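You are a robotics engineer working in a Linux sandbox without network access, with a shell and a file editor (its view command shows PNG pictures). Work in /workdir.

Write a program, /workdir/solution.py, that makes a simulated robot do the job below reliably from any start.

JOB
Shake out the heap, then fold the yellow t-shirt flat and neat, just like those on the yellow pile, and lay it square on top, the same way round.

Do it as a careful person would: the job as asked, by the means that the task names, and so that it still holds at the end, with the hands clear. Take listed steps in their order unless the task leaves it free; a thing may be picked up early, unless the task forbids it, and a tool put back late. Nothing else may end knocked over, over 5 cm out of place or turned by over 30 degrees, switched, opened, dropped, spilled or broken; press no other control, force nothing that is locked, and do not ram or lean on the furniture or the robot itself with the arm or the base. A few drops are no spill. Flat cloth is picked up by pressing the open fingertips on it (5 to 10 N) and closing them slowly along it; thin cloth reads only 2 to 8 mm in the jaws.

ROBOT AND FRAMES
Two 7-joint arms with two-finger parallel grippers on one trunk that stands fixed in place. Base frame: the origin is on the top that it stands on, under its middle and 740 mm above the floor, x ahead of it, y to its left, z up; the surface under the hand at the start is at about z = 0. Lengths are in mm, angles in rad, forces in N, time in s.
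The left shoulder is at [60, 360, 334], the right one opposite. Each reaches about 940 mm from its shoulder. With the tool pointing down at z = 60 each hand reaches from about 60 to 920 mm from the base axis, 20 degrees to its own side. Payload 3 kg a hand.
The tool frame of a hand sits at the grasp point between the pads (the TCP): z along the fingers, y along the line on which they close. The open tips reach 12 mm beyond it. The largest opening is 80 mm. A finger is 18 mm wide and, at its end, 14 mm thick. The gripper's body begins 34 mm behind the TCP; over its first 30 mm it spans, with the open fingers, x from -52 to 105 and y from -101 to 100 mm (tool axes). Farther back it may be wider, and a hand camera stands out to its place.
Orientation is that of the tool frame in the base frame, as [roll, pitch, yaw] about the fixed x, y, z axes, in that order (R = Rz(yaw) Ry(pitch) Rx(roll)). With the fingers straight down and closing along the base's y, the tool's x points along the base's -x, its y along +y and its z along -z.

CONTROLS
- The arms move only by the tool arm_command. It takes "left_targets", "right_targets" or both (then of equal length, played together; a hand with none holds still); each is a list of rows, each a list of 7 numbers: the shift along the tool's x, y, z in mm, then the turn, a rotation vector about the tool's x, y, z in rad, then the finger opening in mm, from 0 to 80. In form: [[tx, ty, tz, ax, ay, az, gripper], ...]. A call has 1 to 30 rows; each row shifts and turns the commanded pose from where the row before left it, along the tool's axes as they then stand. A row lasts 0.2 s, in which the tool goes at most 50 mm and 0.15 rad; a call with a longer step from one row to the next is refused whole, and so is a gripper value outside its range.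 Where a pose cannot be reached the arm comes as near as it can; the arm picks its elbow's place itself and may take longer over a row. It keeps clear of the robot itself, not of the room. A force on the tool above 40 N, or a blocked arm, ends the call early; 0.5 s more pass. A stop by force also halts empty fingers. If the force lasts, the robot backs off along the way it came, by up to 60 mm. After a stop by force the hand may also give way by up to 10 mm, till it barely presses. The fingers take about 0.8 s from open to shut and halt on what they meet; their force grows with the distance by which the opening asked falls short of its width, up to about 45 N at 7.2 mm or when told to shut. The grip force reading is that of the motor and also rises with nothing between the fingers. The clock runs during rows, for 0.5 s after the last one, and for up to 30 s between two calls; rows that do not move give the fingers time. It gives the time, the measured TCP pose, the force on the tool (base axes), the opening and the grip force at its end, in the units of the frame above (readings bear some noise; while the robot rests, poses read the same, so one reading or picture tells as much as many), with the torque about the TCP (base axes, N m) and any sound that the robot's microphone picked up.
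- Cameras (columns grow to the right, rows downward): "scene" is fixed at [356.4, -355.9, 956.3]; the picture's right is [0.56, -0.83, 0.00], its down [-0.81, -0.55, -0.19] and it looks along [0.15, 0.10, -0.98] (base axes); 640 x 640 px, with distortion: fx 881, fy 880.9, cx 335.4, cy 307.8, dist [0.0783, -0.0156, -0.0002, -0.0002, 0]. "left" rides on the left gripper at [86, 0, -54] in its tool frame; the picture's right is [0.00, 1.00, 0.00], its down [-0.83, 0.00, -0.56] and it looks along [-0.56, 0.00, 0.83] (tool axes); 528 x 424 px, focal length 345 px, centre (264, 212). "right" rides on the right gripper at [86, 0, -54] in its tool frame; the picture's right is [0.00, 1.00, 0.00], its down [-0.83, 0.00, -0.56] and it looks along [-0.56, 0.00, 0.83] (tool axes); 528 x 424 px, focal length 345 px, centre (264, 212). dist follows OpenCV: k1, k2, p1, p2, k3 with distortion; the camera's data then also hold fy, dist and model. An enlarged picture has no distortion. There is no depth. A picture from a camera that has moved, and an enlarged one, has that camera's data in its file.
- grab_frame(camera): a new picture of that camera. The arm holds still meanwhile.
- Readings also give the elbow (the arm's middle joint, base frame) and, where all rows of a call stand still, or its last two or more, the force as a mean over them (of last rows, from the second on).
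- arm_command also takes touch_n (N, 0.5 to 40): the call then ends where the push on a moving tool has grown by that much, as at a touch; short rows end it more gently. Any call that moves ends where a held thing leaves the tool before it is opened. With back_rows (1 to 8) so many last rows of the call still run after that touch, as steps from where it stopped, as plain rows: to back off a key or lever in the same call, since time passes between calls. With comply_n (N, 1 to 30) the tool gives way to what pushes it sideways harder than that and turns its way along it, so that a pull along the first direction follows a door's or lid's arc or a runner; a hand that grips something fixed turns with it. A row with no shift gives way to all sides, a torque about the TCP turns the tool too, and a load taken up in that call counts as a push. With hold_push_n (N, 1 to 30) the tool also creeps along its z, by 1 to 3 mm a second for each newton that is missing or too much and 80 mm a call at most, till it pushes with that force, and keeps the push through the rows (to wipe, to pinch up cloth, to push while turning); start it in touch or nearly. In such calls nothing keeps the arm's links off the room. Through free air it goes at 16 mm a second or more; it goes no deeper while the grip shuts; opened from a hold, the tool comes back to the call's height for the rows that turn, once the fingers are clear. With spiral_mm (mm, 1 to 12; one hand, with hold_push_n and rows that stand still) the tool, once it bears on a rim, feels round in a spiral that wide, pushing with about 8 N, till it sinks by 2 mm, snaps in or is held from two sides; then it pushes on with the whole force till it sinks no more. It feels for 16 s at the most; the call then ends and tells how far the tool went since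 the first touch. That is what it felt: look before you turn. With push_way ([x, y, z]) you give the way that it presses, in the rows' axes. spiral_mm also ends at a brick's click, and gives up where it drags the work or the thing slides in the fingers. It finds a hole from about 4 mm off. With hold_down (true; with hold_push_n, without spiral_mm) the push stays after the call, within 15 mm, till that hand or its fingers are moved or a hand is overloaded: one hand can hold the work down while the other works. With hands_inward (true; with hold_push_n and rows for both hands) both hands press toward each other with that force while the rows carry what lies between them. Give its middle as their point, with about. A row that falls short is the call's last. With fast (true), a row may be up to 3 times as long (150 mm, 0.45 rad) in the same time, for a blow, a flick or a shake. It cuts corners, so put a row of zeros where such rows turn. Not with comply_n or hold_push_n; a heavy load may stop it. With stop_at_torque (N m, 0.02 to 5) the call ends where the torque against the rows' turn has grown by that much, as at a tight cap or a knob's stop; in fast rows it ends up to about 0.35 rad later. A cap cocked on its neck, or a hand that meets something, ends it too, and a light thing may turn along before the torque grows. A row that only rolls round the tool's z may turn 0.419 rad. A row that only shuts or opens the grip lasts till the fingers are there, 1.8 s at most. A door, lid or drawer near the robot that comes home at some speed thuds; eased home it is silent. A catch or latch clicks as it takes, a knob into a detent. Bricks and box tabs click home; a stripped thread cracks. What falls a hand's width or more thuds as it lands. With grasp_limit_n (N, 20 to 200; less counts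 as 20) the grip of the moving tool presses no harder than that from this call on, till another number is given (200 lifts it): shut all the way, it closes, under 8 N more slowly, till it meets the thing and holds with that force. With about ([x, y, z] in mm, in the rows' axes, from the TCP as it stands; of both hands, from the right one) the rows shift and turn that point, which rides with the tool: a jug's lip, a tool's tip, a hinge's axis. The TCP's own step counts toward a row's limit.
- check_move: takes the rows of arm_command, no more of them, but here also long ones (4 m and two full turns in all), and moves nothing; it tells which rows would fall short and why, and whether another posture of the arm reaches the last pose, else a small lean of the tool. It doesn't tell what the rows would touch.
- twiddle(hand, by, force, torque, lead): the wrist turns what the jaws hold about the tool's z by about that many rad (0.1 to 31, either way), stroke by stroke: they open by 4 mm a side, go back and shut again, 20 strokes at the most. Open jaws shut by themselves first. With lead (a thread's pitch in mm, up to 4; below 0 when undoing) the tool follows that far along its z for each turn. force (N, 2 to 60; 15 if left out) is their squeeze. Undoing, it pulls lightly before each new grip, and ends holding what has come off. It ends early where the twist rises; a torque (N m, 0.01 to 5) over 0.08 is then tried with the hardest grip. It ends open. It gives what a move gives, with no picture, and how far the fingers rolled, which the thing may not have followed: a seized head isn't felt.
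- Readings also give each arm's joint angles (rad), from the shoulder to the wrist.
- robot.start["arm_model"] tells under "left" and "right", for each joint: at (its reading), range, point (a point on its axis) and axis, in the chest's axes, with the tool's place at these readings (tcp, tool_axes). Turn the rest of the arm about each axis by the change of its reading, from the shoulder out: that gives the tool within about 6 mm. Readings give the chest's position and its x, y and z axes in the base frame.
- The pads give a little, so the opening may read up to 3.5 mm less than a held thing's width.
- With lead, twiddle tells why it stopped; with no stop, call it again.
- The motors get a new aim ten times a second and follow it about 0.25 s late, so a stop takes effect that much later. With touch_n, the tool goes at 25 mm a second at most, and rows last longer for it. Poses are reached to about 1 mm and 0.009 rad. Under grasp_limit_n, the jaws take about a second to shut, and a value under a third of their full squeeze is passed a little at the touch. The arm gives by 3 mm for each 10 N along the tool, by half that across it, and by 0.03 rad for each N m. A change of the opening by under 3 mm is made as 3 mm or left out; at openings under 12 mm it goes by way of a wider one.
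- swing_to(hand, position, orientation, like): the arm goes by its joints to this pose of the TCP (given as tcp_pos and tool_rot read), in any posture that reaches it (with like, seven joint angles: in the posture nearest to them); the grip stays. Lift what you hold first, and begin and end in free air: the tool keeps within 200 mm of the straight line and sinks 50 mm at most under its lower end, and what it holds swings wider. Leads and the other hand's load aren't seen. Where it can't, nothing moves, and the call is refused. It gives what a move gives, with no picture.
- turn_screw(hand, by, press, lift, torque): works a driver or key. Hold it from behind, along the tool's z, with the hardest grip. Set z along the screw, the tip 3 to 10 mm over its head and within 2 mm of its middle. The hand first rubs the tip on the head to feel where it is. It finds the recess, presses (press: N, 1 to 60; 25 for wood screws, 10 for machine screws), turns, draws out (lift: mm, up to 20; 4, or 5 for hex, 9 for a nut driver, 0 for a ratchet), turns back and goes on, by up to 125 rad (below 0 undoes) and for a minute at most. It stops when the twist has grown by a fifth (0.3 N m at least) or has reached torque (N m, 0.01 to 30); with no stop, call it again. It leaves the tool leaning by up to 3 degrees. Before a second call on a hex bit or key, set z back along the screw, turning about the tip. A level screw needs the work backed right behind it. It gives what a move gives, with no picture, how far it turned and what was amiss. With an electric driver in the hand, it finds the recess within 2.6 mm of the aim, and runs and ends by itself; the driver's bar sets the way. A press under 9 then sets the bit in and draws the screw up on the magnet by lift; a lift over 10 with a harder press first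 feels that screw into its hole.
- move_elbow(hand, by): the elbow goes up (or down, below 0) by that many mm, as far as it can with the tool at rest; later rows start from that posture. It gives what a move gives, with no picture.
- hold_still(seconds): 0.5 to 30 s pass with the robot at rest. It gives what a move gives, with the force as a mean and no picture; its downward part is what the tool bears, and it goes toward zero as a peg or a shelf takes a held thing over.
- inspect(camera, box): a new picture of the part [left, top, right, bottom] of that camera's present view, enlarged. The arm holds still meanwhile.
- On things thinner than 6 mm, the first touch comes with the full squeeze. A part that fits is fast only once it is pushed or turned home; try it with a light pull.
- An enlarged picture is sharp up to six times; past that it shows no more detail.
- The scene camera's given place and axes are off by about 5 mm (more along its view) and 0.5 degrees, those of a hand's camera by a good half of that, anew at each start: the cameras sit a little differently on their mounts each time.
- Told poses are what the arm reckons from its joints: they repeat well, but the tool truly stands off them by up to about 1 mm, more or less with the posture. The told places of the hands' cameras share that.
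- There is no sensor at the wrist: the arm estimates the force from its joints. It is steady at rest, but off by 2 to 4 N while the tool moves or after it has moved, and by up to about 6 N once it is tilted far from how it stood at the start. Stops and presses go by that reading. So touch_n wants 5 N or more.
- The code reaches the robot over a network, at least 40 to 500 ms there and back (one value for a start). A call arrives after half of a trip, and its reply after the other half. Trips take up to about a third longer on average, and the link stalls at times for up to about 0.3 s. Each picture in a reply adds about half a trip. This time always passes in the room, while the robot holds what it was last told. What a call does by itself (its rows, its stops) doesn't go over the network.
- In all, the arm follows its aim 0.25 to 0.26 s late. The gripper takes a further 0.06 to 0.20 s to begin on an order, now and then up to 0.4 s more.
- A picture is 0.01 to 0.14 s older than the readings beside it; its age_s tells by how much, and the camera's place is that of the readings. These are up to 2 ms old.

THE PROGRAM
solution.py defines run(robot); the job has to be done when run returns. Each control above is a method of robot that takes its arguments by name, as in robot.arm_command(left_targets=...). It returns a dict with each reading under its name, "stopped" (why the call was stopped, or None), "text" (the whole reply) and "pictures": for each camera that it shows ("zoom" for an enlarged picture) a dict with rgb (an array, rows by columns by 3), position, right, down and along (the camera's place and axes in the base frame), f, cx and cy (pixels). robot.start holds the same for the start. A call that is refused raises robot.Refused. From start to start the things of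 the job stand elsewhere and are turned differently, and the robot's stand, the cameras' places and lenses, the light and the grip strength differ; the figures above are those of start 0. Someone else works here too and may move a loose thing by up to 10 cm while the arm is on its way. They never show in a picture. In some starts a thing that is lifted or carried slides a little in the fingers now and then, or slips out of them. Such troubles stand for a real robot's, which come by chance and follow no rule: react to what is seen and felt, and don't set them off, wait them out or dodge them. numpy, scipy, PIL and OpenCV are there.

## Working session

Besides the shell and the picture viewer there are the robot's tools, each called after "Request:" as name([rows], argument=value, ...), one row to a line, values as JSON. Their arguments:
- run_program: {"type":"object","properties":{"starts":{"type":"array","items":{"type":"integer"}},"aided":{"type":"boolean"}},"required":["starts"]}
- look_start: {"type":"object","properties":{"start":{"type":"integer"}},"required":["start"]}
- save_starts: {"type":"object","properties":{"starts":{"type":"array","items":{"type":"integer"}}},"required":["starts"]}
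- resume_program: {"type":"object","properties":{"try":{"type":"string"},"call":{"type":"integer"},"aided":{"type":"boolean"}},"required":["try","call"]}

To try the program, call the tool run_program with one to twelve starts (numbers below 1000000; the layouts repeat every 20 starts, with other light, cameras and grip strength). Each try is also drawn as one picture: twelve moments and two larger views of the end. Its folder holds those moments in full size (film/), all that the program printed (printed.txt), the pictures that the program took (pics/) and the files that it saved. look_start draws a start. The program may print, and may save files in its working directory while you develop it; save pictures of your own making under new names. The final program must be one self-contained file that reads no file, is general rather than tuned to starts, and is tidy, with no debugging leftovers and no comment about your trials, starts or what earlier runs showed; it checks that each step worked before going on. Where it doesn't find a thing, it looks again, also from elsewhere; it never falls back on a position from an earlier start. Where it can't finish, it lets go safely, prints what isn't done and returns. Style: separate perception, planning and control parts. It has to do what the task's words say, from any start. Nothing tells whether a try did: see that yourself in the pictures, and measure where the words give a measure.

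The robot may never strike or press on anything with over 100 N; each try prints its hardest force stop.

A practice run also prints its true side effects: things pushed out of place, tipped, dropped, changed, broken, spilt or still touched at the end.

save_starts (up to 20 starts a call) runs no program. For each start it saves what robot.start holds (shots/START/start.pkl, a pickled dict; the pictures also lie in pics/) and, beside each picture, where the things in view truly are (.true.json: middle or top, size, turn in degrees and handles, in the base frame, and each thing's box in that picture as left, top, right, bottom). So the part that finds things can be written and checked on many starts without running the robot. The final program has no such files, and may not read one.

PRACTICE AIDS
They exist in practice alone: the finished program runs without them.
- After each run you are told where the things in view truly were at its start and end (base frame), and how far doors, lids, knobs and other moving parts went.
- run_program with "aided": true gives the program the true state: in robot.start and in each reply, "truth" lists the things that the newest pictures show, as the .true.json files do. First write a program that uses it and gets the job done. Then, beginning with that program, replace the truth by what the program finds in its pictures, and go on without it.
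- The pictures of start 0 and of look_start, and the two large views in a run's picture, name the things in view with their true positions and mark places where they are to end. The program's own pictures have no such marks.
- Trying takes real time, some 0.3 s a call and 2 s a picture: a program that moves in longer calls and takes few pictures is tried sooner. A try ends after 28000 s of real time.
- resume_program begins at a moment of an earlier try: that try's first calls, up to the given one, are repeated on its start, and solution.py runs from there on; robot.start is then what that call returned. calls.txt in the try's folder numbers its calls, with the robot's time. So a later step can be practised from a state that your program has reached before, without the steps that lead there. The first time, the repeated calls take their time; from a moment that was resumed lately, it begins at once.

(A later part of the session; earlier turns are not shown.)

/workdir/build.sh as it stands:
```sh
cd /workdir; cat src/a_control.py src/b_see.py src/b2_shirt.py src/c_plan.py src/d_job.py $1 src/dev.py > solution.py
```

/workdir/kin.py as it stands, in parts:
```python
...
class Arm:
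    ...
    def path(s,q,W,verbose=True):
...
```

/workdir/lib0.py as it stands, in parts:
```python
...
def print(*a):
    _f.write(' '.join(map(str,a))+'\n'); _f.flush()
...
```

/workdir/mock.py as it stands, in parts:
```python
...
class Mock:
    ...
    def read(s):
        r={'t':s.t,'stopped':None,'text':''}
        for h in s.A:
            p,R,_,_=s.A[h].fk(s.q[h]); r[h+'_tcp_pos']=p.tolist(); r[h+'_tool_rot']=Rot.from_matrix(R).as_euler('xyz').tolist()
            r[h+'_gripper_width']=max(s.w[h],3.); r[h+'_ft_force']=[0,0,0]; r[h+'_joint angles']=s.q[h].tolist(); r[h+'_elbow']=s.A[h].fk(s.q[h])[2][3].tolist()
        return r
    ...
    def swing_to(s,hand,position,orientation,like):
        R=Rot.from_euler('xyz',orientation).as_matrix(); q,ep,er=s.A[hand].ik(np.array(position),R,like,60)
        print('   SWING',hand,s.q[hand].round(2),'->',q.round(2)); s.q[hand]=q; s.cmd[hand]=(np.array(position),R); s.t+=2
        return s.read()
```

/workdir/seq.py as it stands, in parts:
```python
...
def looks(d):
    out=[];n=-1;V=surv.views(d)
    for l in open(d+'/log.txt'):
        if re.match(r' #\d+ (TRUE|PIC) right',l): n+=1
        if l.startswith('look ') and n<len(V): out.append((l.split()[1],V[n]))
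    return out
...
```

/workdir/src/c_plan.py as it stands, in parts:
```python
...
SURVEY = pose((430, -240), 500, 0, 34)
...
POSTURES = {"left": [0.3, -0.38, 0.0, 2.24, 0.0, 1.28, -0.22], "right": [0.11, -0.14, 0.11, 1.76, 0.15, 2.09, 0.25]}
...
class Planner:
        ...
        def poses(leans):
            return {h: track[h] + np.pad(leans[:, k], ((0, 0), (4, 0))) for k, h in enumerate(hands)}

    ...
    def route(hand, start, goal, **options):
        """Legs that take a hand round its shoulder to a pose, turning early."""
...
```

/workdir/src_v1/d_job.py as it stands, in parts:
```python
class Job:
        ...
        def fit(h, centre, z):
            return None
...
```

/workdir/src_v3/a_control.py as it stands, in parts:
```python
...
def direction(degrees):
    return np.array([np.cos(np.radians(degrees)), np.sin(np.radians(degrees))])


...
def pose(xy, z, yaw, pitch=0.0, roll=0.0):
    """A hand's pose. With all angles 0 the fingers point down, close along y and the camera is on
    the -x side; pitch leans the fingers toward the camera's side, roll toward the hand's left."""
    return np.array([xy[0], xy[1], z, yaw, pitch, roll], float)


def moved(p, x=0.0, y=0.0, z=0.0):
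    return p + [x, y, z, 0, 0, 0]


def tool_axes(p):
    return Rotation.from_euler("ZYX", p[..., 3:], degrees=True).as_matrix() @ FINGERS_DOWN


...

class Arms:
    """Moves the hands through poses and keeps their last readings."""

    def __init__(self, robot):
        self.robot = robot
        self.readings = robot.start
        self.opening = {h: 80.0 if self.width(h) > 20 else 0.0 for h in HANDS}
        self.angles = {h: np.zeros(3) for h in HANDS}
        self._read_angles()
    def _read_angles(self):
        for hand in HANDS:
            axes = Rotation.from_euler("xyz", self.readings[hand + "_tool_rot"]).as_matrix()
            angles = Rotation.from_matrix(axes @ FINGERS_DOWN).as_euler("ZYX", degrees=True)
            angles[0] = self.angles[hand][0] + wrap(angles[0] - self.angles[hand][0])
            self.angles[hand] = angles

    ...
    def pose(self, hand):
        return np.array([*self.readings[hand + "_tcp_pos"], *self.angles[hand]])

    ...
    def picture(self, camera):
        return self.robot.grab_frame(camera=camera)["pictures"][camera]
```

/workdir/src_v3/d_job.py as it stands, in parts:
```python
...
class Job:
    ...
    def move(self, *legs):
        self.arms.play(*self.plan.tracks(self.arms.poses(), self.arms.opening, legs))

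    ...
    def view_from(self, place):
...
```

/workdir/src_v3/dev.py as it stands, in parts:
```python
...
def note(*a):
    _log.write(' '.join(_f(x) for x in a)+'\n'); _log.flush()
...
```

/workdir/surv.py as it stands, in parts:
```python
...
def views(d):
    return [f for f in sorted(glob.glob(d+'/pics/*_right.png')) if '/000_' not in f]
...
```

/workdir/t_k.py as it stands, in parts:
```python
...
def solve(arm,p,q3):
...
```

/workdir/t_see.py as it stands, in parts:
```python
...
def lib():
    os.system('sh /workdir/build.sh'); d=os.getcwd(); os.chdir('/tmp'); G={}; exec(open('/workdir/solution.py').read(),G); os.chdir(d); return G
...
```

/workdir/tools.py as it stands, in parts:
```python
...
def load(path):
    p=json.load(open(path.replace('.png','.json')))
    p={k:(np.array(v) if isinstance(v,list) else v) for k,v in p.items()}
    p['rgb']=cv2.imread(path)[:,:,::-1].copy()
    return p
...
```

View /workdir/view/a.png

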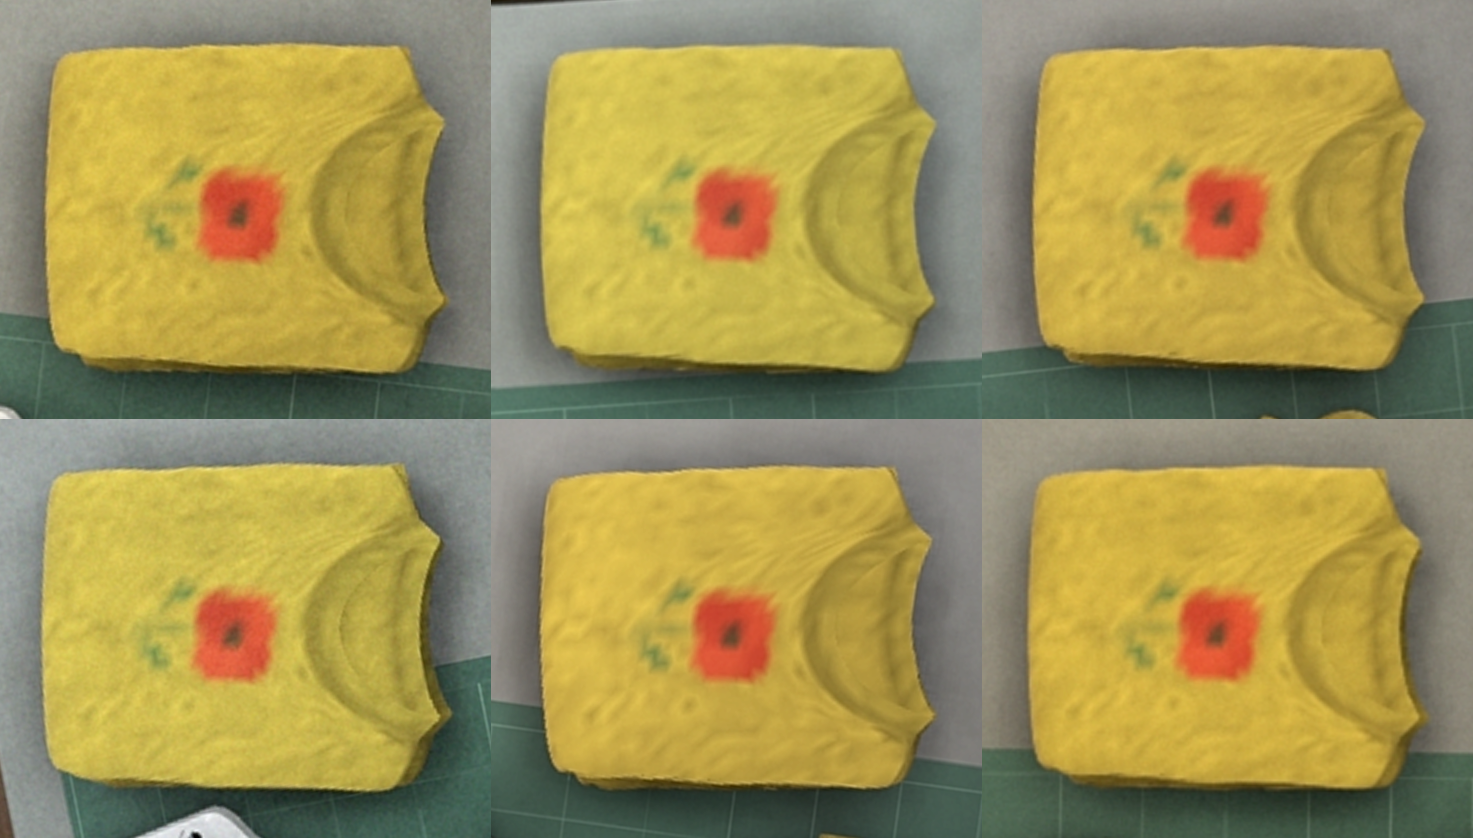

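```bash
cd /workdir && grep -h -B2 "force" runs/015_start*/log.txt runs/009_start*/log.txt | grep -v "plan\|^--" | cut -c1-260 | head -40; grep -h SETBACK runs/015_start*/log.txt | cut -c1-130 | sort | uniq -c; cat runs/015_start3/printed.txt | head; grep -n "force" runs/015_start3/calls.txt | head
```

```text
 #58 t=170.9/1179  r[164 -15.30 19.60] w39.7 F[1, -1, -1] q3=0.2 e[160 -206 604] 
 #59 t=172.6/1189 PUSH r[164 -16.00 12.60] w39.7 F[0, -1, 0] q3=0.1 e[161 -198 599] stopped in row 5 (right hand): the force on the tool passed its limit at 40 N (the readings are from after the
SETBACK stopped in row 5 (right hand): the force on the tool passed its limit at 40 N (the readings are from after the stop); th
 #112 t=363.2/2263 PUSH l[508 -305 18.20] w4.0 F[-1, 0, 6] q3=0.0 e[252 98 369] r[368 -399 17.80] w4.0 F[1, 0, 5] q3=-0.2 e[223 -369 617] 
 #113 t=370.3/2315  l[240 32 47] w4.0 F[0, 0, 8] q3=0.9 e[248 311 597] r[116 -84 43] w3.7 F[3, 0, -1] q3=0.6 e[156 -249 626] stopped in row 22 (left hand): the force on the tool passed its limit at 40 N (the readings are from after the
SETBACK stopped in row 22 (left hand): the force on the tool passed its limit at 40 N (the readings are from after the stop); th
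 #14 t=30.7/208  l[328 -38 20] w40.0 F[1, 1, 0] q3=0.2 e[206 199 577] r[563 -438 22] w39.8 F[0, 2, 0] q3=-0.3 e[295 -355 561] 
 #15 t=32.4/222 PUSH l[329 -39 14.50] w40.0 F[-2, 2, 7] q3=0.1 e[208 194 573] r[564 -438 18.10] w39.8 F[0, 2, 1] q3=-0.3 e[298 -354 557] 
 #16 t=35.2/254 PUSH l[329 -38 14.80] w3.6 F[-2, 1, 2] q3=0.1 e[209 196 574] r[565 -439 14.50] w4.4 F[0, 3, 0] q3=-0.3 e[301 -355 554] stopped in row 2 (right hand): the force on the tool passed its limit at 40 N (the readings are from after the
grips {left:[284 24 14.30 -85 0.00 0.00] right:[501 -292 14.30 -55 0.00 0.00]} 91
 #50 t=151.1/1087  l[285 24 38] w39.9 F[-1, -1, -2] q3=0.1 e[173 227 610] r[501 -292 38] w39.9 F[0, -1, 0] q3=0.2 e[251 -355 599] stopped in row 15 (left hand): the force on the tool passed its limit at 40 N (the readings are from after the
SETBACK stopped in row 15 (left hand): the force on the tool passed its limit at 40 N (the readings are from after the stop); th
 #47 t=134.0/1036  r[181 -33 21] w40.0 F[0, 1, 0] q3=0.1 e[147 -208 609] 
 #48 t=136.0/1045 PUSH r[182 -32 12.80] w40.0 F[1, -1, 0] q3=0.0 e[149 -197 603] stopped in row 5 (right hand): the force on the tool passed its limit at 40 N (the readings are from after the
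SETBACK stopped in row 5 (right hand): the force on the tool passed its limit at 40 N (the readings are from after the stop); th
 #15 t=35.2/255  l[287 -97 20] w39.9 F[0, 0, -1] q3=0.2 e[197 175 566] r[558 -437 22] w39.9 F[-2, 0, 0] q3=-0.4 e[296 -367 559] 
 #16 t=37.0/275 PUSH l[287 -97 12.50] w39.9 F[0, -1, 0] q3=0.2 e[199 171 561] r[559 -438 17.80] w39.9 F[-2, 2, 0] q3=-0.4 e[300 -365 556] stopped in row 5 (left hand): the force on the tool passed its limit at 40 N (the readings are from after the 
SETBACK stopped in row 5 (left hand): the force on the tool passed its limit at 40 N (the readings are from after the stop); the
 #72 t=208.2/1368 PUSH l[494 -344 18.90] w4.1 F[-3, -1, 7] q3=0.6 e[290 128 337] r[377 -396 17.00] w3.7 F[3, 2, 5] q3=-0.2 e[228 -352 614] 
 #73 t=213.3/1418  l[321 30 48] w3.7 F[-2, 0, 5] q3=0.9 e[282 350 573] r[206 -23 42] w3.7 F[1, 2, -1] q3=0.1 e[148 -228 619] stopped in row 19 (left hand): the force on the tool passed its limit at 40 N (the readings are from after the
SETBACK stopped in row 19 (left hand): the force on the tool passed its limit at 40 N (the readings are from after the stop); th
 #87 t=254.0/1668  r[339 -292 23] w40.1 F[1, 0, 0] q3=0.2 e[212 -341 623] 
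 #88 t=255.7/1681 PUSH r[336 -292 16.00] w40.1 F[1, 1, 3] q3=0.2 e[219 -341 619] 
 #89 t=256.6/1688 PUSH r[336 -292 16.20] w21.1 F[2, 1, 3] q3=0.2 e[218 -340 619] stopped in row 1 (right hand): the force on the tool passed its limit at 40 N (the readings are from after the
third [479 -16.00] [[187 29] [351 -449]] 295
grips {left:[463 -30 16.64 -188 20 0.00] right:[193 7.92 14.30 -23 0.00 0.00]}
 #30 t=90.0/786  l[464 -30 39] w40.1 F[-1, 2, 0] q3=-1.9 r[195 8.20 38] w39.4 F[0, 0, 2] q3=2.1 stopped in row 15 (right hand): the force on the tool passed its limit at 40 N (the readings are from after th
SETBACK stopped in row 15 (right hand): the force on the tool passed its limit at 40 N (the readings are from after the stop); t
 #42 t=119.5/950  l[265 -51 19.00] w40.1 F[-1, -1, 0] q3=-1.9 r[538 -441 22] w39.4 F[0, 1, 1] q3=0.6 
 #43 t=121.1/964 PUSH l[265 -51 14.40] w39.8 F[0, 0, 6] q3=-1.9 r[540 -443 16.70] w39.4 F[1, 0, 1] q3=0.6 
 #44 t=122.9/984 PUSH l[264 -52 15.20] w3.7 F[-1, 0, 2] q3=-1.9 r[540 -444 14.50] w3.4 F[0, 1, 2] q3=0.6 stopped in row 2 (right hand): the force on the tool passed its limit at 40 N (the readings are from after the
SETBACK stopped in row 2 (right hand): the force on the tool passed its limit at 40 N (the readings are from after the stop); th
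look heap area 94244
grips {right:[185 8.41 14.30 129 0.00 0.00]}
 #27 t=67.3/599  r[184 8.20 38] w39.9 F[1, 0, 3] q3=0.6 stopped in row 13 (right hand): the force on the tool passed its limit at 40 N (the readings are from after th
SETBACK stopped in row 13 (right hand): the force on the tool passed its limit at 40 N (the readings are from after the stop); t
 #34 t=89.1/629  r[184 4.00 20] w40.1 F[-1, -1, 0] q3=2.5 
 #35 t=90.7/652 PUSH r[185 4.10 19.20] w39.4 F[-3, -2, 6] q3=2.5 
 #36 t=93.5/679 PUSH r[184 3.90 13.20] w22.4 F[-2, 1, 1] q3=2.5 stopped in row 1 (right hand): the force on the tool passed its limit at 40 N (the readings are from after the
SETBACK stopped in row 1 (right hand): the force on the tool passed its limit at 40 N (the readings are from after the stop); th
      1 SETBACK no room for the arms
      1 SETBACK no way to reach [[275.0, 32.0], [474.0, -289.0]]
      1 SETBACK no way to reach [[283.0, 30.0], [523.0, -276.0]]
      1 SETBACK not flat
      1 SETBACK nothing in the left hand
      2 SETBACK nothing in the right hand
      1 SETBACK stopped in row 13 (left hand): the arm was blocked (arm near the other arm); the commanded pose is now the measured one
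      1 SETBACK stopped in row 15 (left hand): the force on the tool passed its limit at 40 N (the readings are from after the stop); th
      1 SETBACK stopped in row 16 (left hand): the arm was blocked (arm near the other arm); the commanded pose is now the measured one
      1 SETBACK stopped in row 16 (right hand): the arm was blocked (forearm on the other arm); the commanded pose is now the measured o
      1 SETBACK stopped in row 16 (right hand): the arm was blocked; the commanded pose is now the measured one
      1 SETBACK stopped in row 19 (left hand): the force on the tool passed its limit at 40 N (the readings are from after the stop); th
      1 SETBACK stopped in row 22 (left hand): the force on the tool passed its limit at 40 N (the readings are from after the stop); th
      1 SETBACK stopped in row 5 (left hand): the force on the tool passed its limit at 40 N (the readings are from after the stop); the
      2 SETBACK stopped in row 5 (right hand): the force on the tool passed its limit at 40 N (the readings are from after the stop); th
      1 SETBACK the left hand fell short
```

```bash
cd /workdir && cat > x/reach.py <<'E'


def run(robot):
    job = Job(robot); arms = job.arms
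    job.move(dict({h: moved(p, z=max(0, 370 - p[2])) for h, p in arms.poses().items()}, speed=500))
    job.view_from(SURVEY)
    free = job.plan.leant
    for centre, head in (((102, -556), 11), ((137, -583), 0), ((200, -560), -10), ((250, -600), 5)):
        for turn in (90, -90):
            job.plan.leant = free
            note('CASE', centre, head, turn)
            try:
                grip = pose((290, -160), 60, 125 - turn)
                job.move(*job.plan.route("right", arms.pose("right"), moved(grip, z=240), open=0))
                job.plan.leant = lambda track, hands, exact: {h: track[h] for h in hands}
                job.move(dict(right=grip))
                ahead = direction(head); end = np.array(centre) - ahead * 84
                def over(back, height, roll=0, **o):
                    return dict(right=pose(end + ahead * back, 42 + height, head + turn, 0, -roll * np.sign(turn)), **o)
                hang = moved(grip, -70, 110, 240)
                job.move(dict(right=hang), *[dict(l, speed=300) for l in job.plan.route("right", hang, over(200, 260)["right"])])
                for leg in (over(195, 200), over(140, 160, 5), over(90, 120, 12), over(45, 80, 20), over(0, 30, 25), over(-25, 60, 25), over(-25, 160, 0)):
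                    job.move(dict(leg, speed=150))
                    note('    q', arms.readings['right_joint angles'])
            except Setback as e:
                note('SETBACK', str(e)[:200])
            job.plan.leant = free
            try:
                here = arms.pose("right"); arms.readings = robot.swing_to(hand="right", position=SURVEY[:3].tolist(), like=POSTURES["right"], orientation=Rotation.from_matrix(tool_axes(SURVEY)).as_euler("xyz").tolist())
                arms.angles["right"] = SURVEY[3:]; arms._read_angles()
            except robot.Refused as e:
                note('REFUSED', str(e)[:200])
                job.view_from(SURVEY)
E
sh build.sh x/reach.py
```

```text
(no output)
```

Request:
run_program(starts=[1], aided=true)

```text
start 1: the program ran to its end; ended at 162 s after 63 calls; force stops 0; side effects: none; picture: runs/016_start1/film.png
truly, at the start (base frame, mm): yellow t-shirt middle [307.0, -355.0, 35.0], its own corners (two of the hem, then the upper outer ends) [[263.0, -348.0, 1.0], [313.0, -328.0, 2.0], [423.0, -345.0, 1.0], [268.0, -413.0, 1.0]], the middle of its top edge [337.0, -355.0, 56.0], 18% lying open; caddy leaflet middle [624.0, 35.0, 133.0], turned -90.0 degrees; checked cloth middle [545.0, -604.0, 18.0], its own corners [[558.0, -573.0, 1.0], [454.0, -569.0, 37.0], [487.0, -541.0, 25.0], [600.0, -737.0, 6.0]], 30% lying open; folded yellow t-shirt middle [241.0, -606.0, 31.0], turned -86.0 degrees; folded yellow t-shirt middle [254.0, -600.0, 10.0], turned -89.0 degrees
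truly, at the end (base frame, mm): yellow t-shirt middle [307.0, -355.0, 35.0], its own corners (two of the hem, then the upper outer ends) [[263.0, -348.0, 1.0], [313.0, -328.0, 2.0], [423.0, -345.0, 1.0], [268.0, -413.0, 1.0]], the middle of its top edge [337.0, -355.0, 56.0], 18% lying open; caddy leaflet middle [624.0, 35.0, 133.0], turned -90.0 degrees
```

```bash
cd /workdir && grep -v "plan" runs/016_start1/log.txt | sed 's/ w[0-9.]* F\[[^]]*\]//; s/t=[0-9./]* //' | cut -c1-230
```

```text
 #1  l[558 -46 370] q3=0.1 e[190 260 616] r[434 -516 370] w80.0 F[0, -1, 1] q3=0.0 e[-2.10 -333 654] 
 #2  l[480 230 420] q3=-0.1 e[24 382 658] r[430 -240 500] w80.0 F[-1, -1, 1] q3=0.4 e[94 -336 658] 
 #3 TRUE right [[263 -348 1.00] [313 -328 2.00] [423 -345 1.00] [268 -413 1.00]] [337 -355 56] 0.18 117 box [[214 -354 7.00] [298 -459 7.00] [427 -349 11.00] [336 -249 2.00]]
CASE [102 -556] 11 90
 #4  r[290 -160 299] q3=0.5 e[-133 -364 597] 
 #5  r[290 -160 61] q3=0.6 e[159 -317 642] 
 #6  r[216 -534 301] q3=-0.5 e[-208 -307 514] 
 #7  r[210 -534 242] q3=-1.0 e[-253 -437 385] 
    q [0.03 -1.56 -0.97 3.03 -0.98 1.62 -1.82]
 #8  r[203 -538 237] q3=-1.1 e[-253 -453 326]  right hand out of reach, approached as far as the arm can: row 1 (row 1: joint 2, 4 at its end (1 is at the shoulder); short by 13.0 mm and 0.017 rad)
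SETBACK the right hand fell short
 #9 swing_to l[480 230 420] q3=-0.1 e[24 382 658] r[430 -240 500] w0.0 F[0, -2, 1] q3=0.0 e[96 -349 658] 
CASE [102 -556] 11 -90
 #10  r[290 -160 299] q3=-0.3 e[-8.00 -520 611] 
 #11  r[290 -161 61] q3=-0.4 e[125 -278 643] 
 #12  r[332 -338 302] q3=0.1 e[-139 -343 592] 
 #13  r[216 -533 303] q3=-0.1 e[-138 -211 547] 
 #14  r[210 -535 242] q3=-1.0 e[-253 -435 390] 
    q [0.02 -1.54 -0.97 3.03 -0.97 1.61 1.31]
 #15  r[203 -538 237] q3=-1.1 e[-253 -453 329]  right hand out of reach, approached as far as the arm can: row 1 (row 1: joint 2, 4 at its end (1 is at the shoulder); short by 12.0 mm and 0.017 rad)
SETBACK the right hand fell short
 #16 swing_to l[480 230 420] q3=-0.1 e[24 382 658] r[430 -240 500] w0.0 F[0, -2, 1] q3=0.1 e[97 -347 658] 
CASE [137 -583] 0 90
 #17  r[290 -160 300] q3=0.3 e[-102 -413 612] 
 #18  r[290 -158 60] q3=0.3 e[148 -302 643] 
 #19  r[254 -584 300] q3=-0.7 e[-184 -393 549] 
 #20  r[248 -583 242] q3=-0.8 e[-176 -395 557] 
    q [-0.11 -0.98 -0.84 2.92 -0.74 1.14 -1.87]
 #21  r[193 -584 201] q3=1.1 e[242 -111 440] 
    q [-1.96 -1.35 1.11 3.04 1.18 1.42 -3.45]
 #22  r[183 -584 193] q3=1.3 e[298 -137 312]  right hand out of reach, approached as far as the arm can: row 1 (row 1: joint 2, 4 at its end (1 is at the shoulder); short by 9.0 mm and 0.017 rad)
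SETBACK the right hand fell short
 #23 swing_to l[480 230 420] q3=-0.1 e[24 381 658] r[431 -241 500] w0.0 F[0, -2, 0] q3=0.2 e[97 -345 658] 
CASE [137 -583] 0 -90
 #24  r[290 -160 300] q3=-0.3 e[-8.10 -520 610] 
 #25  r[290 -161 60] q3=-0.4 e[127 -278 643] 
 #26  r[362 -319 303] q3=0.1 e[-101 -356 618] 
 #27  r[254 -583 303] q3=-0.1 e[-81 -256 609] 
 #28  r[248 -583 242] q3=-0.2 e[-63 -271 623] 
    q [-0.72 -0.73 -0.17 2.97 -0.15 0.90 0.81]
 #29  r[192 -583 201] q3=1.2 e[257 -109 403] 
    q [-2.00 -1.46 1.16 3.04 1.23 1.52 -0.34]
 #30  r[185 -584 196] q3=1.3 e[296 -136 311]  right hand out of reach, approached as far as the arm can: row 1 (row 1: joint 2, 4 at its end (1 is at the shoulder); short by 11.0 mm and 0.017 rad)
SETBACK the right hand fell short
 #31 swing_to l[480 230 420] q3=-0.1 e[24 382 658] r[430 -240 500] w0.0 F[0, -1, 1] q3=0.1 e[97 -347 658] 
CASE [200 -560] -10 90
 #32  r[291 -160 300] q3=0.3 e[-105 -410 612] 
 #33  r[291 -160 60] q3=0.3 e[150 -305 643] 
 #34  r[313 -580 301] q3=-0.6 e[-121 -401 603] 
 #35  r[310 -579 242] q3=-0.7 e[-98 -406 616] 
    q [-0.05 -0.70 -0.72 2.83 -0.55 0.95 -1.70]
 #36  r[256 -570 201] q3=-0.9 e[-161 -383 573] 
    q [-0.19 -0.89 -0.89 3.03 -0.81 0.87 -1.71]
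 #37  r[248 -570 195] q3=-1.1 e[-208 -415 513]  right hand out of reach, approached as far as the arm can: row 1 (row 1: the arm would meet the robot's body; short by 12.0 mm and 0.017 rad)
SETBACK the right hand fell short
 #38 swing_to l[479 230 420] q3=-0.1 e[24 381 658] r[430 -240 500] w0.0 F[0, -1, 1] q3=0.1 e[96 -348 658] 
CASE [200 -560] -10 -90
 #39  r[289 -161 300] q3=-0.3 e[-7.00 -521 610] 
 #40  r[290 -161 61] q3=-0.4 e[125 -280 644] 
 #41  r[382 -296 302] q3=0.1 e[-73 -364 632] 
 #42  r[315 -580 303] q3=-0.1 e[-51 -301 636] 
 #43  r[309 -579 242] q3=-0.1 e[-28 -316 645] 
    q [-0.58 -0.56 -0.15 2.86 -0.11 0.84 1.11]
 #44  r[255 -569 202] q3=-0.9 e[-170 -390 564] 
    q [-0.16 -0.93 -0.93 3.03 -0.86 0.91 1.48]
 #45  r[248 -568 196] q3=-1.1 e[-210 -415 510]  right hand out of reach, approached as far as the arm can: row 1 (row 1: the arm would meet the robot's body; short by 12.0 mm and 0.017 rad)
SETBACK the right hand fell short
 #46 swing_to l[480 230 420] q3=-0.1 e[24 381 658] r[430 -240 500] w0.0 F[0, -1, 1] q3=0.1 e[97 -348 658] 
CASE [250 -600] 5 90
 #47  r[290 -160 300] q3=0.3 e[-104 -410 612] 
 #48  r[290 -159 60] q3=0.3 e[150 -304 643] 
 #49  r[364 -590 301] q3=-0.7 e[-66 -422 629] 
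 #50  r[360 -591 241] q3=-0.8 e[-37 -425 639] 
    q [0.08 -0.51 -0.76 2.71 -0.46 0.87 -1.96]
 #51  r[306 -595 203] q3=-0.8 e[-79 -413 625] 
    q [-0.07 -0.60 -0.85 2.89 -0.59 0.72 -2.03]
 #52  r[255 -599 162] q3=-1.0 e[-102 -396 616] 
    q [-0.22 -0.62 -1.03 3.03 -0.72 0.51 -2.17]
 #53  r[246 -600 154] q3=-1.2 e[-129 -408 596]  right hand out of reach, approached as far as the arm can: row 1 (row 1: the arm would meet the robot's body; short by 18.0 mm and 0.035 rad)
SETBACK the right hand fell short
 #54 swing_to l[480 230 420] q3=-0.1 e[24 381 658] r[430 -239 500] w0.0 F[0, -2, 1] q3=0.1 e[98 -349 658] 
CASE [250 -600] 5 -90
 #55  r[290 -160 300] q3=-0.3 e[-7.00 -522 610] 
 #56  r[290 -159 60] q3=-0.4 e[125 -276 643] 
 #57  r[408 -304 301] q3=0.1 e[-46 -364 643] 
 #58  r[368 -590 301] q3=-0.2 e[-12.00 -342 652] 
 #59  r[360 -591 243] q3=-0.2 e[10.90 -355 657] 
    q [-0.46 -0.39 -0.21 2.73 -0.10 0.81 0.91]
 #60  r[306 -595 202] q3=-0.3 e[-14.00 -347 652] 
    q [-0.52 -0.46 -0.31 2.92 -0.12 0.61 0.77]
 #61  r[256 -599 162] q3=-1.1 e[-107 -400 612] 
    q [-0.20 -0.64 -1.06 3.03 -0.76 0.52 0.98]
 #62  r[246 -600 152] q3=-1.2 e[-128 -409 596]  right hand out of reach, approached as far as the arm can: row 1 (row 1: the arm would meet the robot's body; short by 6.0 mm and 0.017 rad)
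SETBACK the right hand fell short
 #63 swing_to l[480 230 420] q3=-0.1 e[24 381 658] r[430 -240 500] w0.0 F[1, -1, 1] q3=0.1 e[96 -348 658] 
```

```bash
cd /workdir && rm -rf src_v4 && cp -r src src_v4 && rm src/b2_shirt.py && cat > src/a_base.py <<'E'
"""Shakes out the yellow t-shirt, folds it and lays it on the yellow pile.

The shirt is hung up by its tips until a hem corner and the opposite sleeve are found. It is then held
at a shoulder and the hem, shaken, and laid face down with that side folded in. The other side and the
lower half are folded over it, and the packet is turned face up and carried to the pile. Every step
begins with a look at what the one before it left. Lengths are in mm, angles in degrees.
"""
from contextlib import suppress
from itertools import product

import cv2
import numpy as np
from scipy.ndimage import map_coordinates
from scipy.optimize import minimize
from scipy.spatial.transform import Rotation


class Setback(Exception):
    """A step did not work; the hands let go and the work begins anew."""


class Miss(Setback):
    """A pinch caught nothing, and the cloth still lies as it did."""


# ---------------------------------------------------------------- geometry

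HANDS = ("left", "right")
FINGERS_DOWN = np.diag([-1.0, 1.0, -1.0])


def norm(v):
    return np.linalg.norm(v, axis=-1)


def unit(v):
    v = np.asarray(v, float)
    return v / np.maximum(norm(v), 1e-9)[..., None]


def heading(v):
    return float(np.degrees(np.arctan2(v[1], v[0])))


def direction(degrees):
    return np.array([np.cos(np.radians(degrees)), np.sin(np.radians(degrees))])


def turning(degrees):
    return np.column_stack([direction(degrees), direction(degrees + 90)])


def wrap(degrees, period=360.0):
    return (degrees + period / 2) % period - period / 2


class Frame:
    """Axes on the table: the first ("along") points toward a shirt's collar, the second ("across") to the left of it."""

    def __init__(self, origin, angle):
        self.origin, self.angle = np.array(origin, float), float(angle)

    def way(self, local):
        return np.asarray(local, float) @ turning(self.angle).T

    def place(self, local):
        return self.way(local) + self.origin

    def local(self, points):
        return (np.asarray(points, float) - self.origin) @ turning(self.angle)


def pose(xy, z, yaw, pitch=0.0, roll=0.0):
    """A hand's pose. With all angles 0 the fingers point down, close along y and the camera is on
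    the -x side; pitch leans the fingers toward the camera's side, roll toward the hand's left."""
    return np.array([xy[0], xy[1], z, yaw, pitch, roll], float)


def moved(p, xy=(0.0, 0.0), z=0.0):
    return p + [xy[0], xy[1], z, 0, 0, 0]


def rolled(p, way, degrees):
    """The pose with its fingers leant toward this way, as far as a roll does that."""
    return p + [0, 0, 0, 0, 0, degrees * way @ direction(p[3] + 90)]


def tool_axes(p):
    return Rotation.from_euler("ZYX", p[..., 3:], degrees=True).as_matrix() @ FINGERS_DOWN


def backed(p, distance):
    return p - np.pad(distance * tool_axes(p)[:, 2], (0, 3))


def table_height(p):
    """The height of the TCP at which the fingertips, leaning as in this pose, meet the bare table."""
    lean = np.radians(p[4])
    return 12.3 * np.cos(lean) + 9 * abs(np.sin(lean))


def touching(point, level, yaw, pitch):
    """The pose in which the fingertips meet a surface of this height round this point."""
    p = pose(point + direction(yaw) * 8 * np.sin(np.radians(pitch)), level, yaw, pitch)
    return moved(p, z=table_height(p))
E
cat > src/b_see.py <<'E'


# ---------------------------------------------------------------- perception

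MAP_X, MAP_Y = (-120, 760), (-820, 160)
MAP_ORIGIN = np.array([MAP_X[0], MAP_Y[0]], float)


def plan_view(picture, z):
    """The picture laid out on the plane at height z: one pixel a millimetre, column = x, row = y."""
    x, y = np.meshgrid(np.arange(*MAP_X), np.arange(*MAP_Y))
    rays = np.dstack([x, y, np.full(x.shape, z)]) - picture["position"]
    scale = picture["f"] / np.maximum(rays @ picture["along"], 1e-6)
    u, v = picture["cx"] + scale * (rays @ picture["right"]), picture["cy"] + scale * (rays @ picture["down"])
    return cv2.remap(np.ascontiguousarray(picture["rgb"]), u.astype("f4"), v.astype("f4"), cv2.INTER_LINEAR)


def disc(radius):
    return cv2.getStructuringElement(cv2.MORPH_ELLIPSE, (2 * radius + 1, 2 * radius + 1))


def points_of(mask):
    return np.argwhere(mask)[:, ::-1] + MAP_ORIGIN


def channels(view):
    return cv2.split(cv2.GaussianBlur(view, (0, 0), 0.8).astype("f4") + 1)


def yellow(view):
    r, g, b = channels(view)
    return ((np.minimum(r, g) - b) / np.maximum(r, g) > 0.3) & (r > 0.9 * g) & (g > 18)


def red(view):
    r, g, b = channels(view)
    return (r > 1.7 * g) & (r > 1.7 * b) & (r > 35)


class Patch:
    """A connected piece of yellow cloth in a plan view."""

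    def __init__(self, contour, view):
        self.view = view
        self.mask = cv2.drawContours(np.zeros(view.shape[:2], "u1"), [contour], 0, 1, -1)
        self.inside = points_of(self.mask)
        self.area = len(self.inside)
        self.outline = contour[:, 0] + MAP_ORIGIN
        self.rim = self.outline[::3]
        self.normals = unit(np.roll(self.outline, 7, 0) - np.roll(self.outline, -7, 0))[::3, ::-1] * [1, -1]

    def near(self, point):
        return self.inside[norm(self.inside - point) < 40]

    def inward(self, point):
        """The direction from an outline point into the cloth."""
        return unit(self.near(point).mean(0) - point)

    def farthest_from(self, point):
        return self.outline[norm(self.outline - point).argmax()]

    def extreme(self, way):
        return self.outline[(self.outline @ way).argmax()]

    def corners(self):
        return cv2.approxPolyDP(cv2.convexHull(self.outline.astype("f4")), 6, True)[:, 0]

    def prints(self, least=900):
        """A frame for each red flower that shows. Its green leaves lie on the side away from the collar."""
        blooms = cv2.morphologyEx((red(self.view) * self.mask).astype("u1"), cv2.MORPH_CLOSE, disc(4))
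        _, _, stats, centres = cv2.connectedComponentsWithStats(blooms)
        r, g, _ = channels(self.view)
        greenness, frames = (g / r)[self.mask > 0], []
        for centre in centres[1:][stats[1:, cv2.CC_STAT_AREA] > least] + MAP_ORIGIN:
            round_it = norm(self.inside - centre) < 58
            weights = round_it * np.maximum(0, greenness - np.median(greenness[round_it]) - 0.08)
            frames.append(Frame(centre, heading(weights @ (centre - self.inside))))
        return frames


def cloth_patches(picture, z, without=None):
    """The pieces of yellow cloth in a picture, the largest first."""
    view = plan_view(picture, z)
    mask = (yellow(view) | red(view)).astype("u1")
    if without is not None:
        mask[without > 0] = 0
    mask = cv2.morphologyEx(cv2.morphologyEx(mask, cv2.MORPH_CLOSE, disc(2)), cv2.MORPH_OPEN, disc(3))
    contours, _ = cv2.findContours(mask, cv2.RETR_EXTERNAL, cv2.CHAIN_APPROX_NONE)
    return [Patch(c, view) for c in sorted(contours, key=cv2.contourArea, reverse=True) if cv2.contourArea(c) > 8000]


def polyline(corners, step):
    """Evenly spaced points along a line of corners, and the normals to its right."""
    points, normals = [], []
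    for a, b in zip(corners[:-1], corners[1:]):
        count = max(1, round(norm(b - a) / step))
        points += [a + (b - a) * (k + 0.5) / count for k in range(count)]
        normals += [unit(b - a)[::-1] * [1, -1]] * count
    return np.array(points), np.array(normals)


class Pattern:
    """An outline that is the same on both sides, given by its left half from the lower end to the collar."""

    def __init__(self, *half):
        half = np.array(half, float)
        self.corners = np.vstack([half * [1, -1], half[-2::-1]])
        self.points, self.normals = polyline(self.corners, 6)
        self.along, self.across = self.points.T
        self.middle = (half[0] + half[-1]) / 2


FLAT = Pattern((0, 0), (0, 150), (255, 152), (242, 192), (331, 247), (427, 50), (416, 25), (414, 0))
FOLDED = Pattern((-108, 0), (-105, 86), (92, 89), (108, 50), (99, 25), (97, 0))
FAR_PART = FLAT.across < 60
NECKLINE = np.array([(-14, -10), (-30, -7), (-45, 3), (-58, 17), (-66, 33)], float)  # from the collar's tip, on the front


class Fit(Frame):
    """A pattern, or the part of it that shows, laid over a patch of cloth."""

    def __init__(self, patch, pattern, part, middle, angle):
        self.patch, self.pattern = patch, pattern
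        for tolerance in (16, 12, 10, 8, 7, 7):
            super().__init__(middle - turning(angle) @ pattern.middle, angle)
            points, normals = self.place(pattern.points), self.way(pattern.normals)
            targets, gaps = self.gaps()
            weights = np.exp(-0.5 * (gaps / tolerance) ** 2) * part
            rates = np.column_stack([normals, ((points - middle) * normals[:, ::-1] * [1, -1]).sum(1) / 200])
            step = np.linalg.solve((rates.T * weights) @ rates + np.eye(3), (rates.T * weights) @ ((targets - points) * normals).sum(1))
            middle, angle = middle + step[:2], angle + np.degrees(step[2] / 200)
        self.matches = np.exp(-0.5 * (gaps / 9) ** 2)
        self.quality = self.matches[part].mean()

    def gaps(self):
        """For each pattern point, the nearest outline point that faces the same way, and how far off it is."""
        turned_away = self.way(self.pattern.normals) @ self.patch.normals.T < 0.8
        distances = norm(self.place(self.pattern.points)[:, None] - self.patch.rim) + 1000 * turned_away
        return self.patch.rim[distances.argmin(1)], distances.min(1)


def best_fit(patch, pattern, part, guess, slack, twist=20):
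    """The best fit within this distance and angle of a guessed frame."""
    fits, middle = [], guess.place(pattern.middle)
    for angle in guess.angle + np.arange(-twist, twist + 1, 4):
        frame = Frame(middle, angle)
        points = frame.place(pattern.points[part] - pattern.middle)
        i, j = np.nonzero(frame.way(pattern.normals[part]) @ patch.normals.T > 0.95)
        votes, xs, ys = np.histogram2d(*(patch.rim[j] - points[i]).T, bins=slack // 2, range=[(-slack, slack)] * 2)
        x, y = np.unravel_index(cv2.GaussianBlur(votes, (0, 0), 1.5).argmax(), votes.shape)
        fits.append(Fit(patch, pattern, part, middle + (xs[x] + 2, ys[y] + 2), angle))
    return max(fits, key=lambda fit: fit.quality)


def diagonal_shirt(patch, hem, sleeve, side):
    """The shirt, if it lies stretched from this hem corner (on its left for side 1, else -1) to the opposite sleeve."""
    angle = heading(sleeve - hem) + 50 * side
    part = (side * FLAT.across > -60) & (FLAT.along > 20)
    shirt = best_fit(patch, FLAT, part, Frame(hem - turning(angle) @ (10, 145 * side), angle), 50)
    note('diag', side, shirt.origin, shirt.angle, shirt.quality, shirt.matches[part & (FLAT.along > 385)].mean())
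    return shirt if shirt.quality > 0.44 and shirt.matches[part & (FLAT.along > 385)].mean() > 0.6 else None


def outermost(frame, patch, way, low, high):
    """The outline point, in this frame, that lies farthest one way, of those from low to high on the other axis."""
    rim = frame.local(patch.outline)
    sideways = rim @ np.abs(way)[::-1]
    rim = rim[(low < sideways) & (sideways < high)]
    if not len(rim):
        raise Setback("the shirt's edge is not where it should be")
    return rim[(rim @ way).argmax()]


def collar_tip(shirt):
    return outermost(shirt, shirt.patch, (1, 0), -85, -5)


def shows_front(shirt):
    """Whether the flower shows, or the dark line of the deeper neckline that only the front has."""
    light = cv2.GaussianBlur(shirt.patch.view[..., :2].astype("f4").sum(2), (0, 0), 0.7)
    starts = collar_tip(shirt) + np.array(list(product(range(-8, 13), range(-12, 9))))[:, None]
    darkness = []
    for twist in (-10, 0, 10):
        points, normals = polyline(NECKLINE @ turning(twist).T, 2)
        inner, line, outer = (map_coordinates(light, (shirt.place(starts + points + aside * normals) - MAP_ORIGIN).T[::-1], order=1)
                              for aside in (-3.5, 0, 3.5))
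        darkness.append(np.clip(np.minimum(inner, outer) / (line + 1) - 1, -0.05, 0.12).mean(0).max())
    note('neckline', round(1000 * max(darkness)), 'red', int((red(shirt.patch.view) * shirt.patch.mask).sum()))
    return max(darkness) > 0.057 or bool(shirt.patch.prints(least=100))


def folded_edge(shirt):
    """A frame on the fold along the shirt's left side, and by how much that fold strays from where it belongs."""
    along, across = np.array([outermost(shirt, shirt.patch, (0, 1), a - 12, a + 12) for a in range(30, 381, 50)]).T
    slope, offset = np.polyfit(along, across, 1)
    crooked = np.abs(across - slope * along - offset).max()
    note('edge', across, 'crooked', crooked)
    return Frame(shirt.place((0, offset)), shirt.angle + heading((1, slope))), max(1.5 * crooked, 0.7 * np.abs(across - 95).max())


class Packet(Frame):
    """A folded shirt as a rectangle round the frame's origin; its collar points about this way."""

    def __init__(self, patch, about):
        core = cv2.morphologyEx(patch.mask, cv2.MORPH_OPEN, disc(25))
        centre, _, angle = cv2.minAreaRect(points_of(core if core.any() else patch.mask).astype("f4"))
        super().__init__(centre, about + wrap(angle - about, 90))
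        along, across = self.local(patch.outline).T
        if np.ptp(along) < 120 or np.ptp(across) < 120:
            raise Setback("the shirt is no packet")
        right, left = (np.median(across[(side * across > 0) & (abs(along) < 0.35 * np.ptp(along))]) for side in (-1, 1))
        fold, top = np.median(along[(along < 0) & (abs(across) < 0.3 * np.ptp(across))]), along.max()
        self.origin = self.place(((fold + top) / 2, (left + right) / 2))
        self.length, self.width = top - fold, left - right
        self.sticks_out = max(fold - along.min(), across.max() - left, right - across.min())
        self.fullness = patch.area / (self.length * self.width)
        note('packet', self.origin, self.angle, 'size', self.length, self.width, 'out', self.sticks_out, 'full', self.fullness)


class Pile(Frame):
    """The top one of the folded shirts, round its middle."""
    TOP = 42.0

    def corners(self):
        return self.place([(-110, -90), (115, -90), (115, 92), (-110, 92)])

    def box(self):
        low, high = self.corners().min(0), self.corners().max(0)
        return low[0], high[0], low[1], high[1], self.TOP

    def hides(self, picture, z):
        """What the pile covers of that picture's plan view at height z."""
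        eye = picture["position"]
        shadow = [eye[:2] + (self.corners() - eye[:2]) * (eye[2] - z) / (eye[2] - h) for h in (0, self.TOP)]
        mask = np.zeros((MAP_Y[1] - MAP_Y[0], MAP_X[1] - MAP_X[0]), "u1")
        return cv2.dilate(cv2.fillConvexPoly(mask, cv2.convexHull((np.vstack(shadow) - MAP_ORIGIN).astype("i4")), 1), disc(10))


def find_pile(picture):
    fits = [best_fit(patch, FOLDED, FOLDED.along < np.inf, flower, 16)
            for patch in cloth_patches(picture, Pile.TOP - 2) for flower in patch.prints()]
    best = max(fits, key=lambda fit: fit.quality, default=None)
    note('pile', [(f.origin, f.angle, f.quality) for f in fits])
    return Pile(best.origin, best.angle) if best and best.quality > 0.6 else None
E
cat > build.sh <<'E'
cd /workdir; cat src/a_base.py src/b_see.py src/c_plan.py src/d_control.py src/e_job.py $1 src/dev.py > solution.py
E
python3 - <<'E'
import re
a=open('/workdir/src_v4/a_control.py').read()
arms=a[a.index('class Arms:'):]
open('/workdir/src/d_control.py','w').write('\n\n# ---------------------------------------------------------------- control\n\n'+arms)
E
rm src/a_control.py src/d_job.py; touch src/e_job.py; echo 'def run(robot): pass' > src/e_job.py
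cat > /tmp/p2.py <<'E'
import sys; sys.path.insert(0,'/workdir')
import numpy as np,cv2,tools,glob,json,surv,seq
from t_see import lib
G=lib(); G['note']=lambda *a:print('  ',' '.join(G['_f'](x) for x in a)); globals().update({k:v for k,v in G.items() if not k.startswith('__')})
for d in sorted(glob.glob('runs/015_start*'))+sorted(glob.glob('runs/009_start1?')):
    p=tools.load(surv.views(d)[0]); print(d,end=' '); find_pile(p)
for k in (0,2,4,5,6,8,10,11):
  for n,f in seq.looks(f'runs/015_start{k}'):
    if n!='diag': continue
    p=tools.load(f); c=[q for q in cloth_patches(p,4) if q.inside.mean(0)[1]>-480][0]
    l,r=(c.extreme(direction(a)) for a in (113,-67)); G['note']=lambda *a:print(' '.join(G['_f'](x) for x in a[3:]),end=' | ')
    print(k,f[-13:-10],end=' '); a=diagonal_shirt(c,r,l,-1); b=diagonal_shirt(c,l,r,1); print(bool(a),bool(b))
E
python3 /tmp/p2.py
```

```text
runs/015_start0    pile [[[190 -583] -6.32 0.96]]
runs/015_start1    pile [[[237 -606] 4.05 0.96]]
runs/015_start10    pile [[[136 -583] -0.78 0.96]]
runs/015_start11    pile [[[225 -598] -4.02 0.96]]
runs/015_start2    pile [[[247 -577] 7.02 0.96]]
runs/015_start3    pile [[[218 -594] -0.13 0.96]]
runs/015_start4    pile [[[106 -551] 11.40 0.95]]
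runs/015_start5    pile [[[246 -592] -0.16 0.95]]
runs/015_start6    pile [[[221 -575] 3.22 0.96]]
runs/015_start7    pile [[[190 -576] -9.81 0.97]]
runs/015_start8    pile [[[105 -583] 3.63 0.94]]
runs/015_start9    pile [[[212 -570] -8.09 0.96]]
runs/009_start10    pile [[[136 -583] -0.85 0.96]]
runs/009_start12    pile [[[182 -586] 12.57 0.96]]
runs/009_start13    pile [[[180 -577] 6.50 0.96]]
runs/009_start14    pile [[[101 -553] 3.44 0.95]]
runs/009_start15    pile [[[158 -597] -3.88 0.96]]
runs/009_start16    pile [[[117 -588] 8.64 0.95]]
runs/009_start17    pile [[[103 -566] -4.10 0.95]]
runs/009_start18    pile [[[123 -587] -5.38 0.94]]
runs/009_start19    pile [[[126 -590] -4.59 0.95]]
0 054 57 0.48 0.11 | -9.44 0.56 0.43 | False False
0 077 71 0.35 0.44 | -18.27 0.93 0.85 | False True
0 105 70 0.90 0.81 | -18.88 0.34 0.39 | True False
2 030 74 0.17 0.00 | -19.50 0.92 0.86 | False True
2 054 75 0.62 0.87 | -17.27 0.38 0.48 | True False
2 094 74 0.63 0.90 | -23 0.38 0.67 | True False
4 062 48 0.37 0.43 | -3.72 0.63 0.67 | False True
4 091 45 0.52 0.44 | -15.10 0.53 0.42 | False False
5 049 66 0.31 0.37 | -18.35 0.78 0.64 | False True
5 072 62 0.74 0.85 | -23 0.33 0.39 | True False
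6 029 42 0.32 0.32 | -15.35 0.88 0.73 | False True
6 073 67 0.28 0.72 | -26 0.23 0.00 | False False
6 095 62 0.34 0.42 | -28 0.74 0.81 | False True
6 115 60 0.85 0.72 | -1.01 0.37 0.24 | True False
8 031 68 0.34 0.45 | -19.98 0.87 0.81 | False True
8 053 76 0.76 0.69 | 20 0.36 0.57 | True False
8 092 70 0.43 0.40 | -46 0.40 0.32 | False False
8 132 70 0.35 0.47 | -16.48 0.90 0.80 | False True
8 151 61 0.75 0.83 | -29 0.33 0.47 | True False
10 031 47 0.37 0.32 | -18.77 0.87 0.84 | False True
10 054 73 0.51 0.78 | -30 0.47 0.75 | True True
11 029 70 0.35 0.44 | -21 0.92 0.86 | False True
11 073 69 0.59 0.80 | -10.08 0.37 0.48 | True False
```

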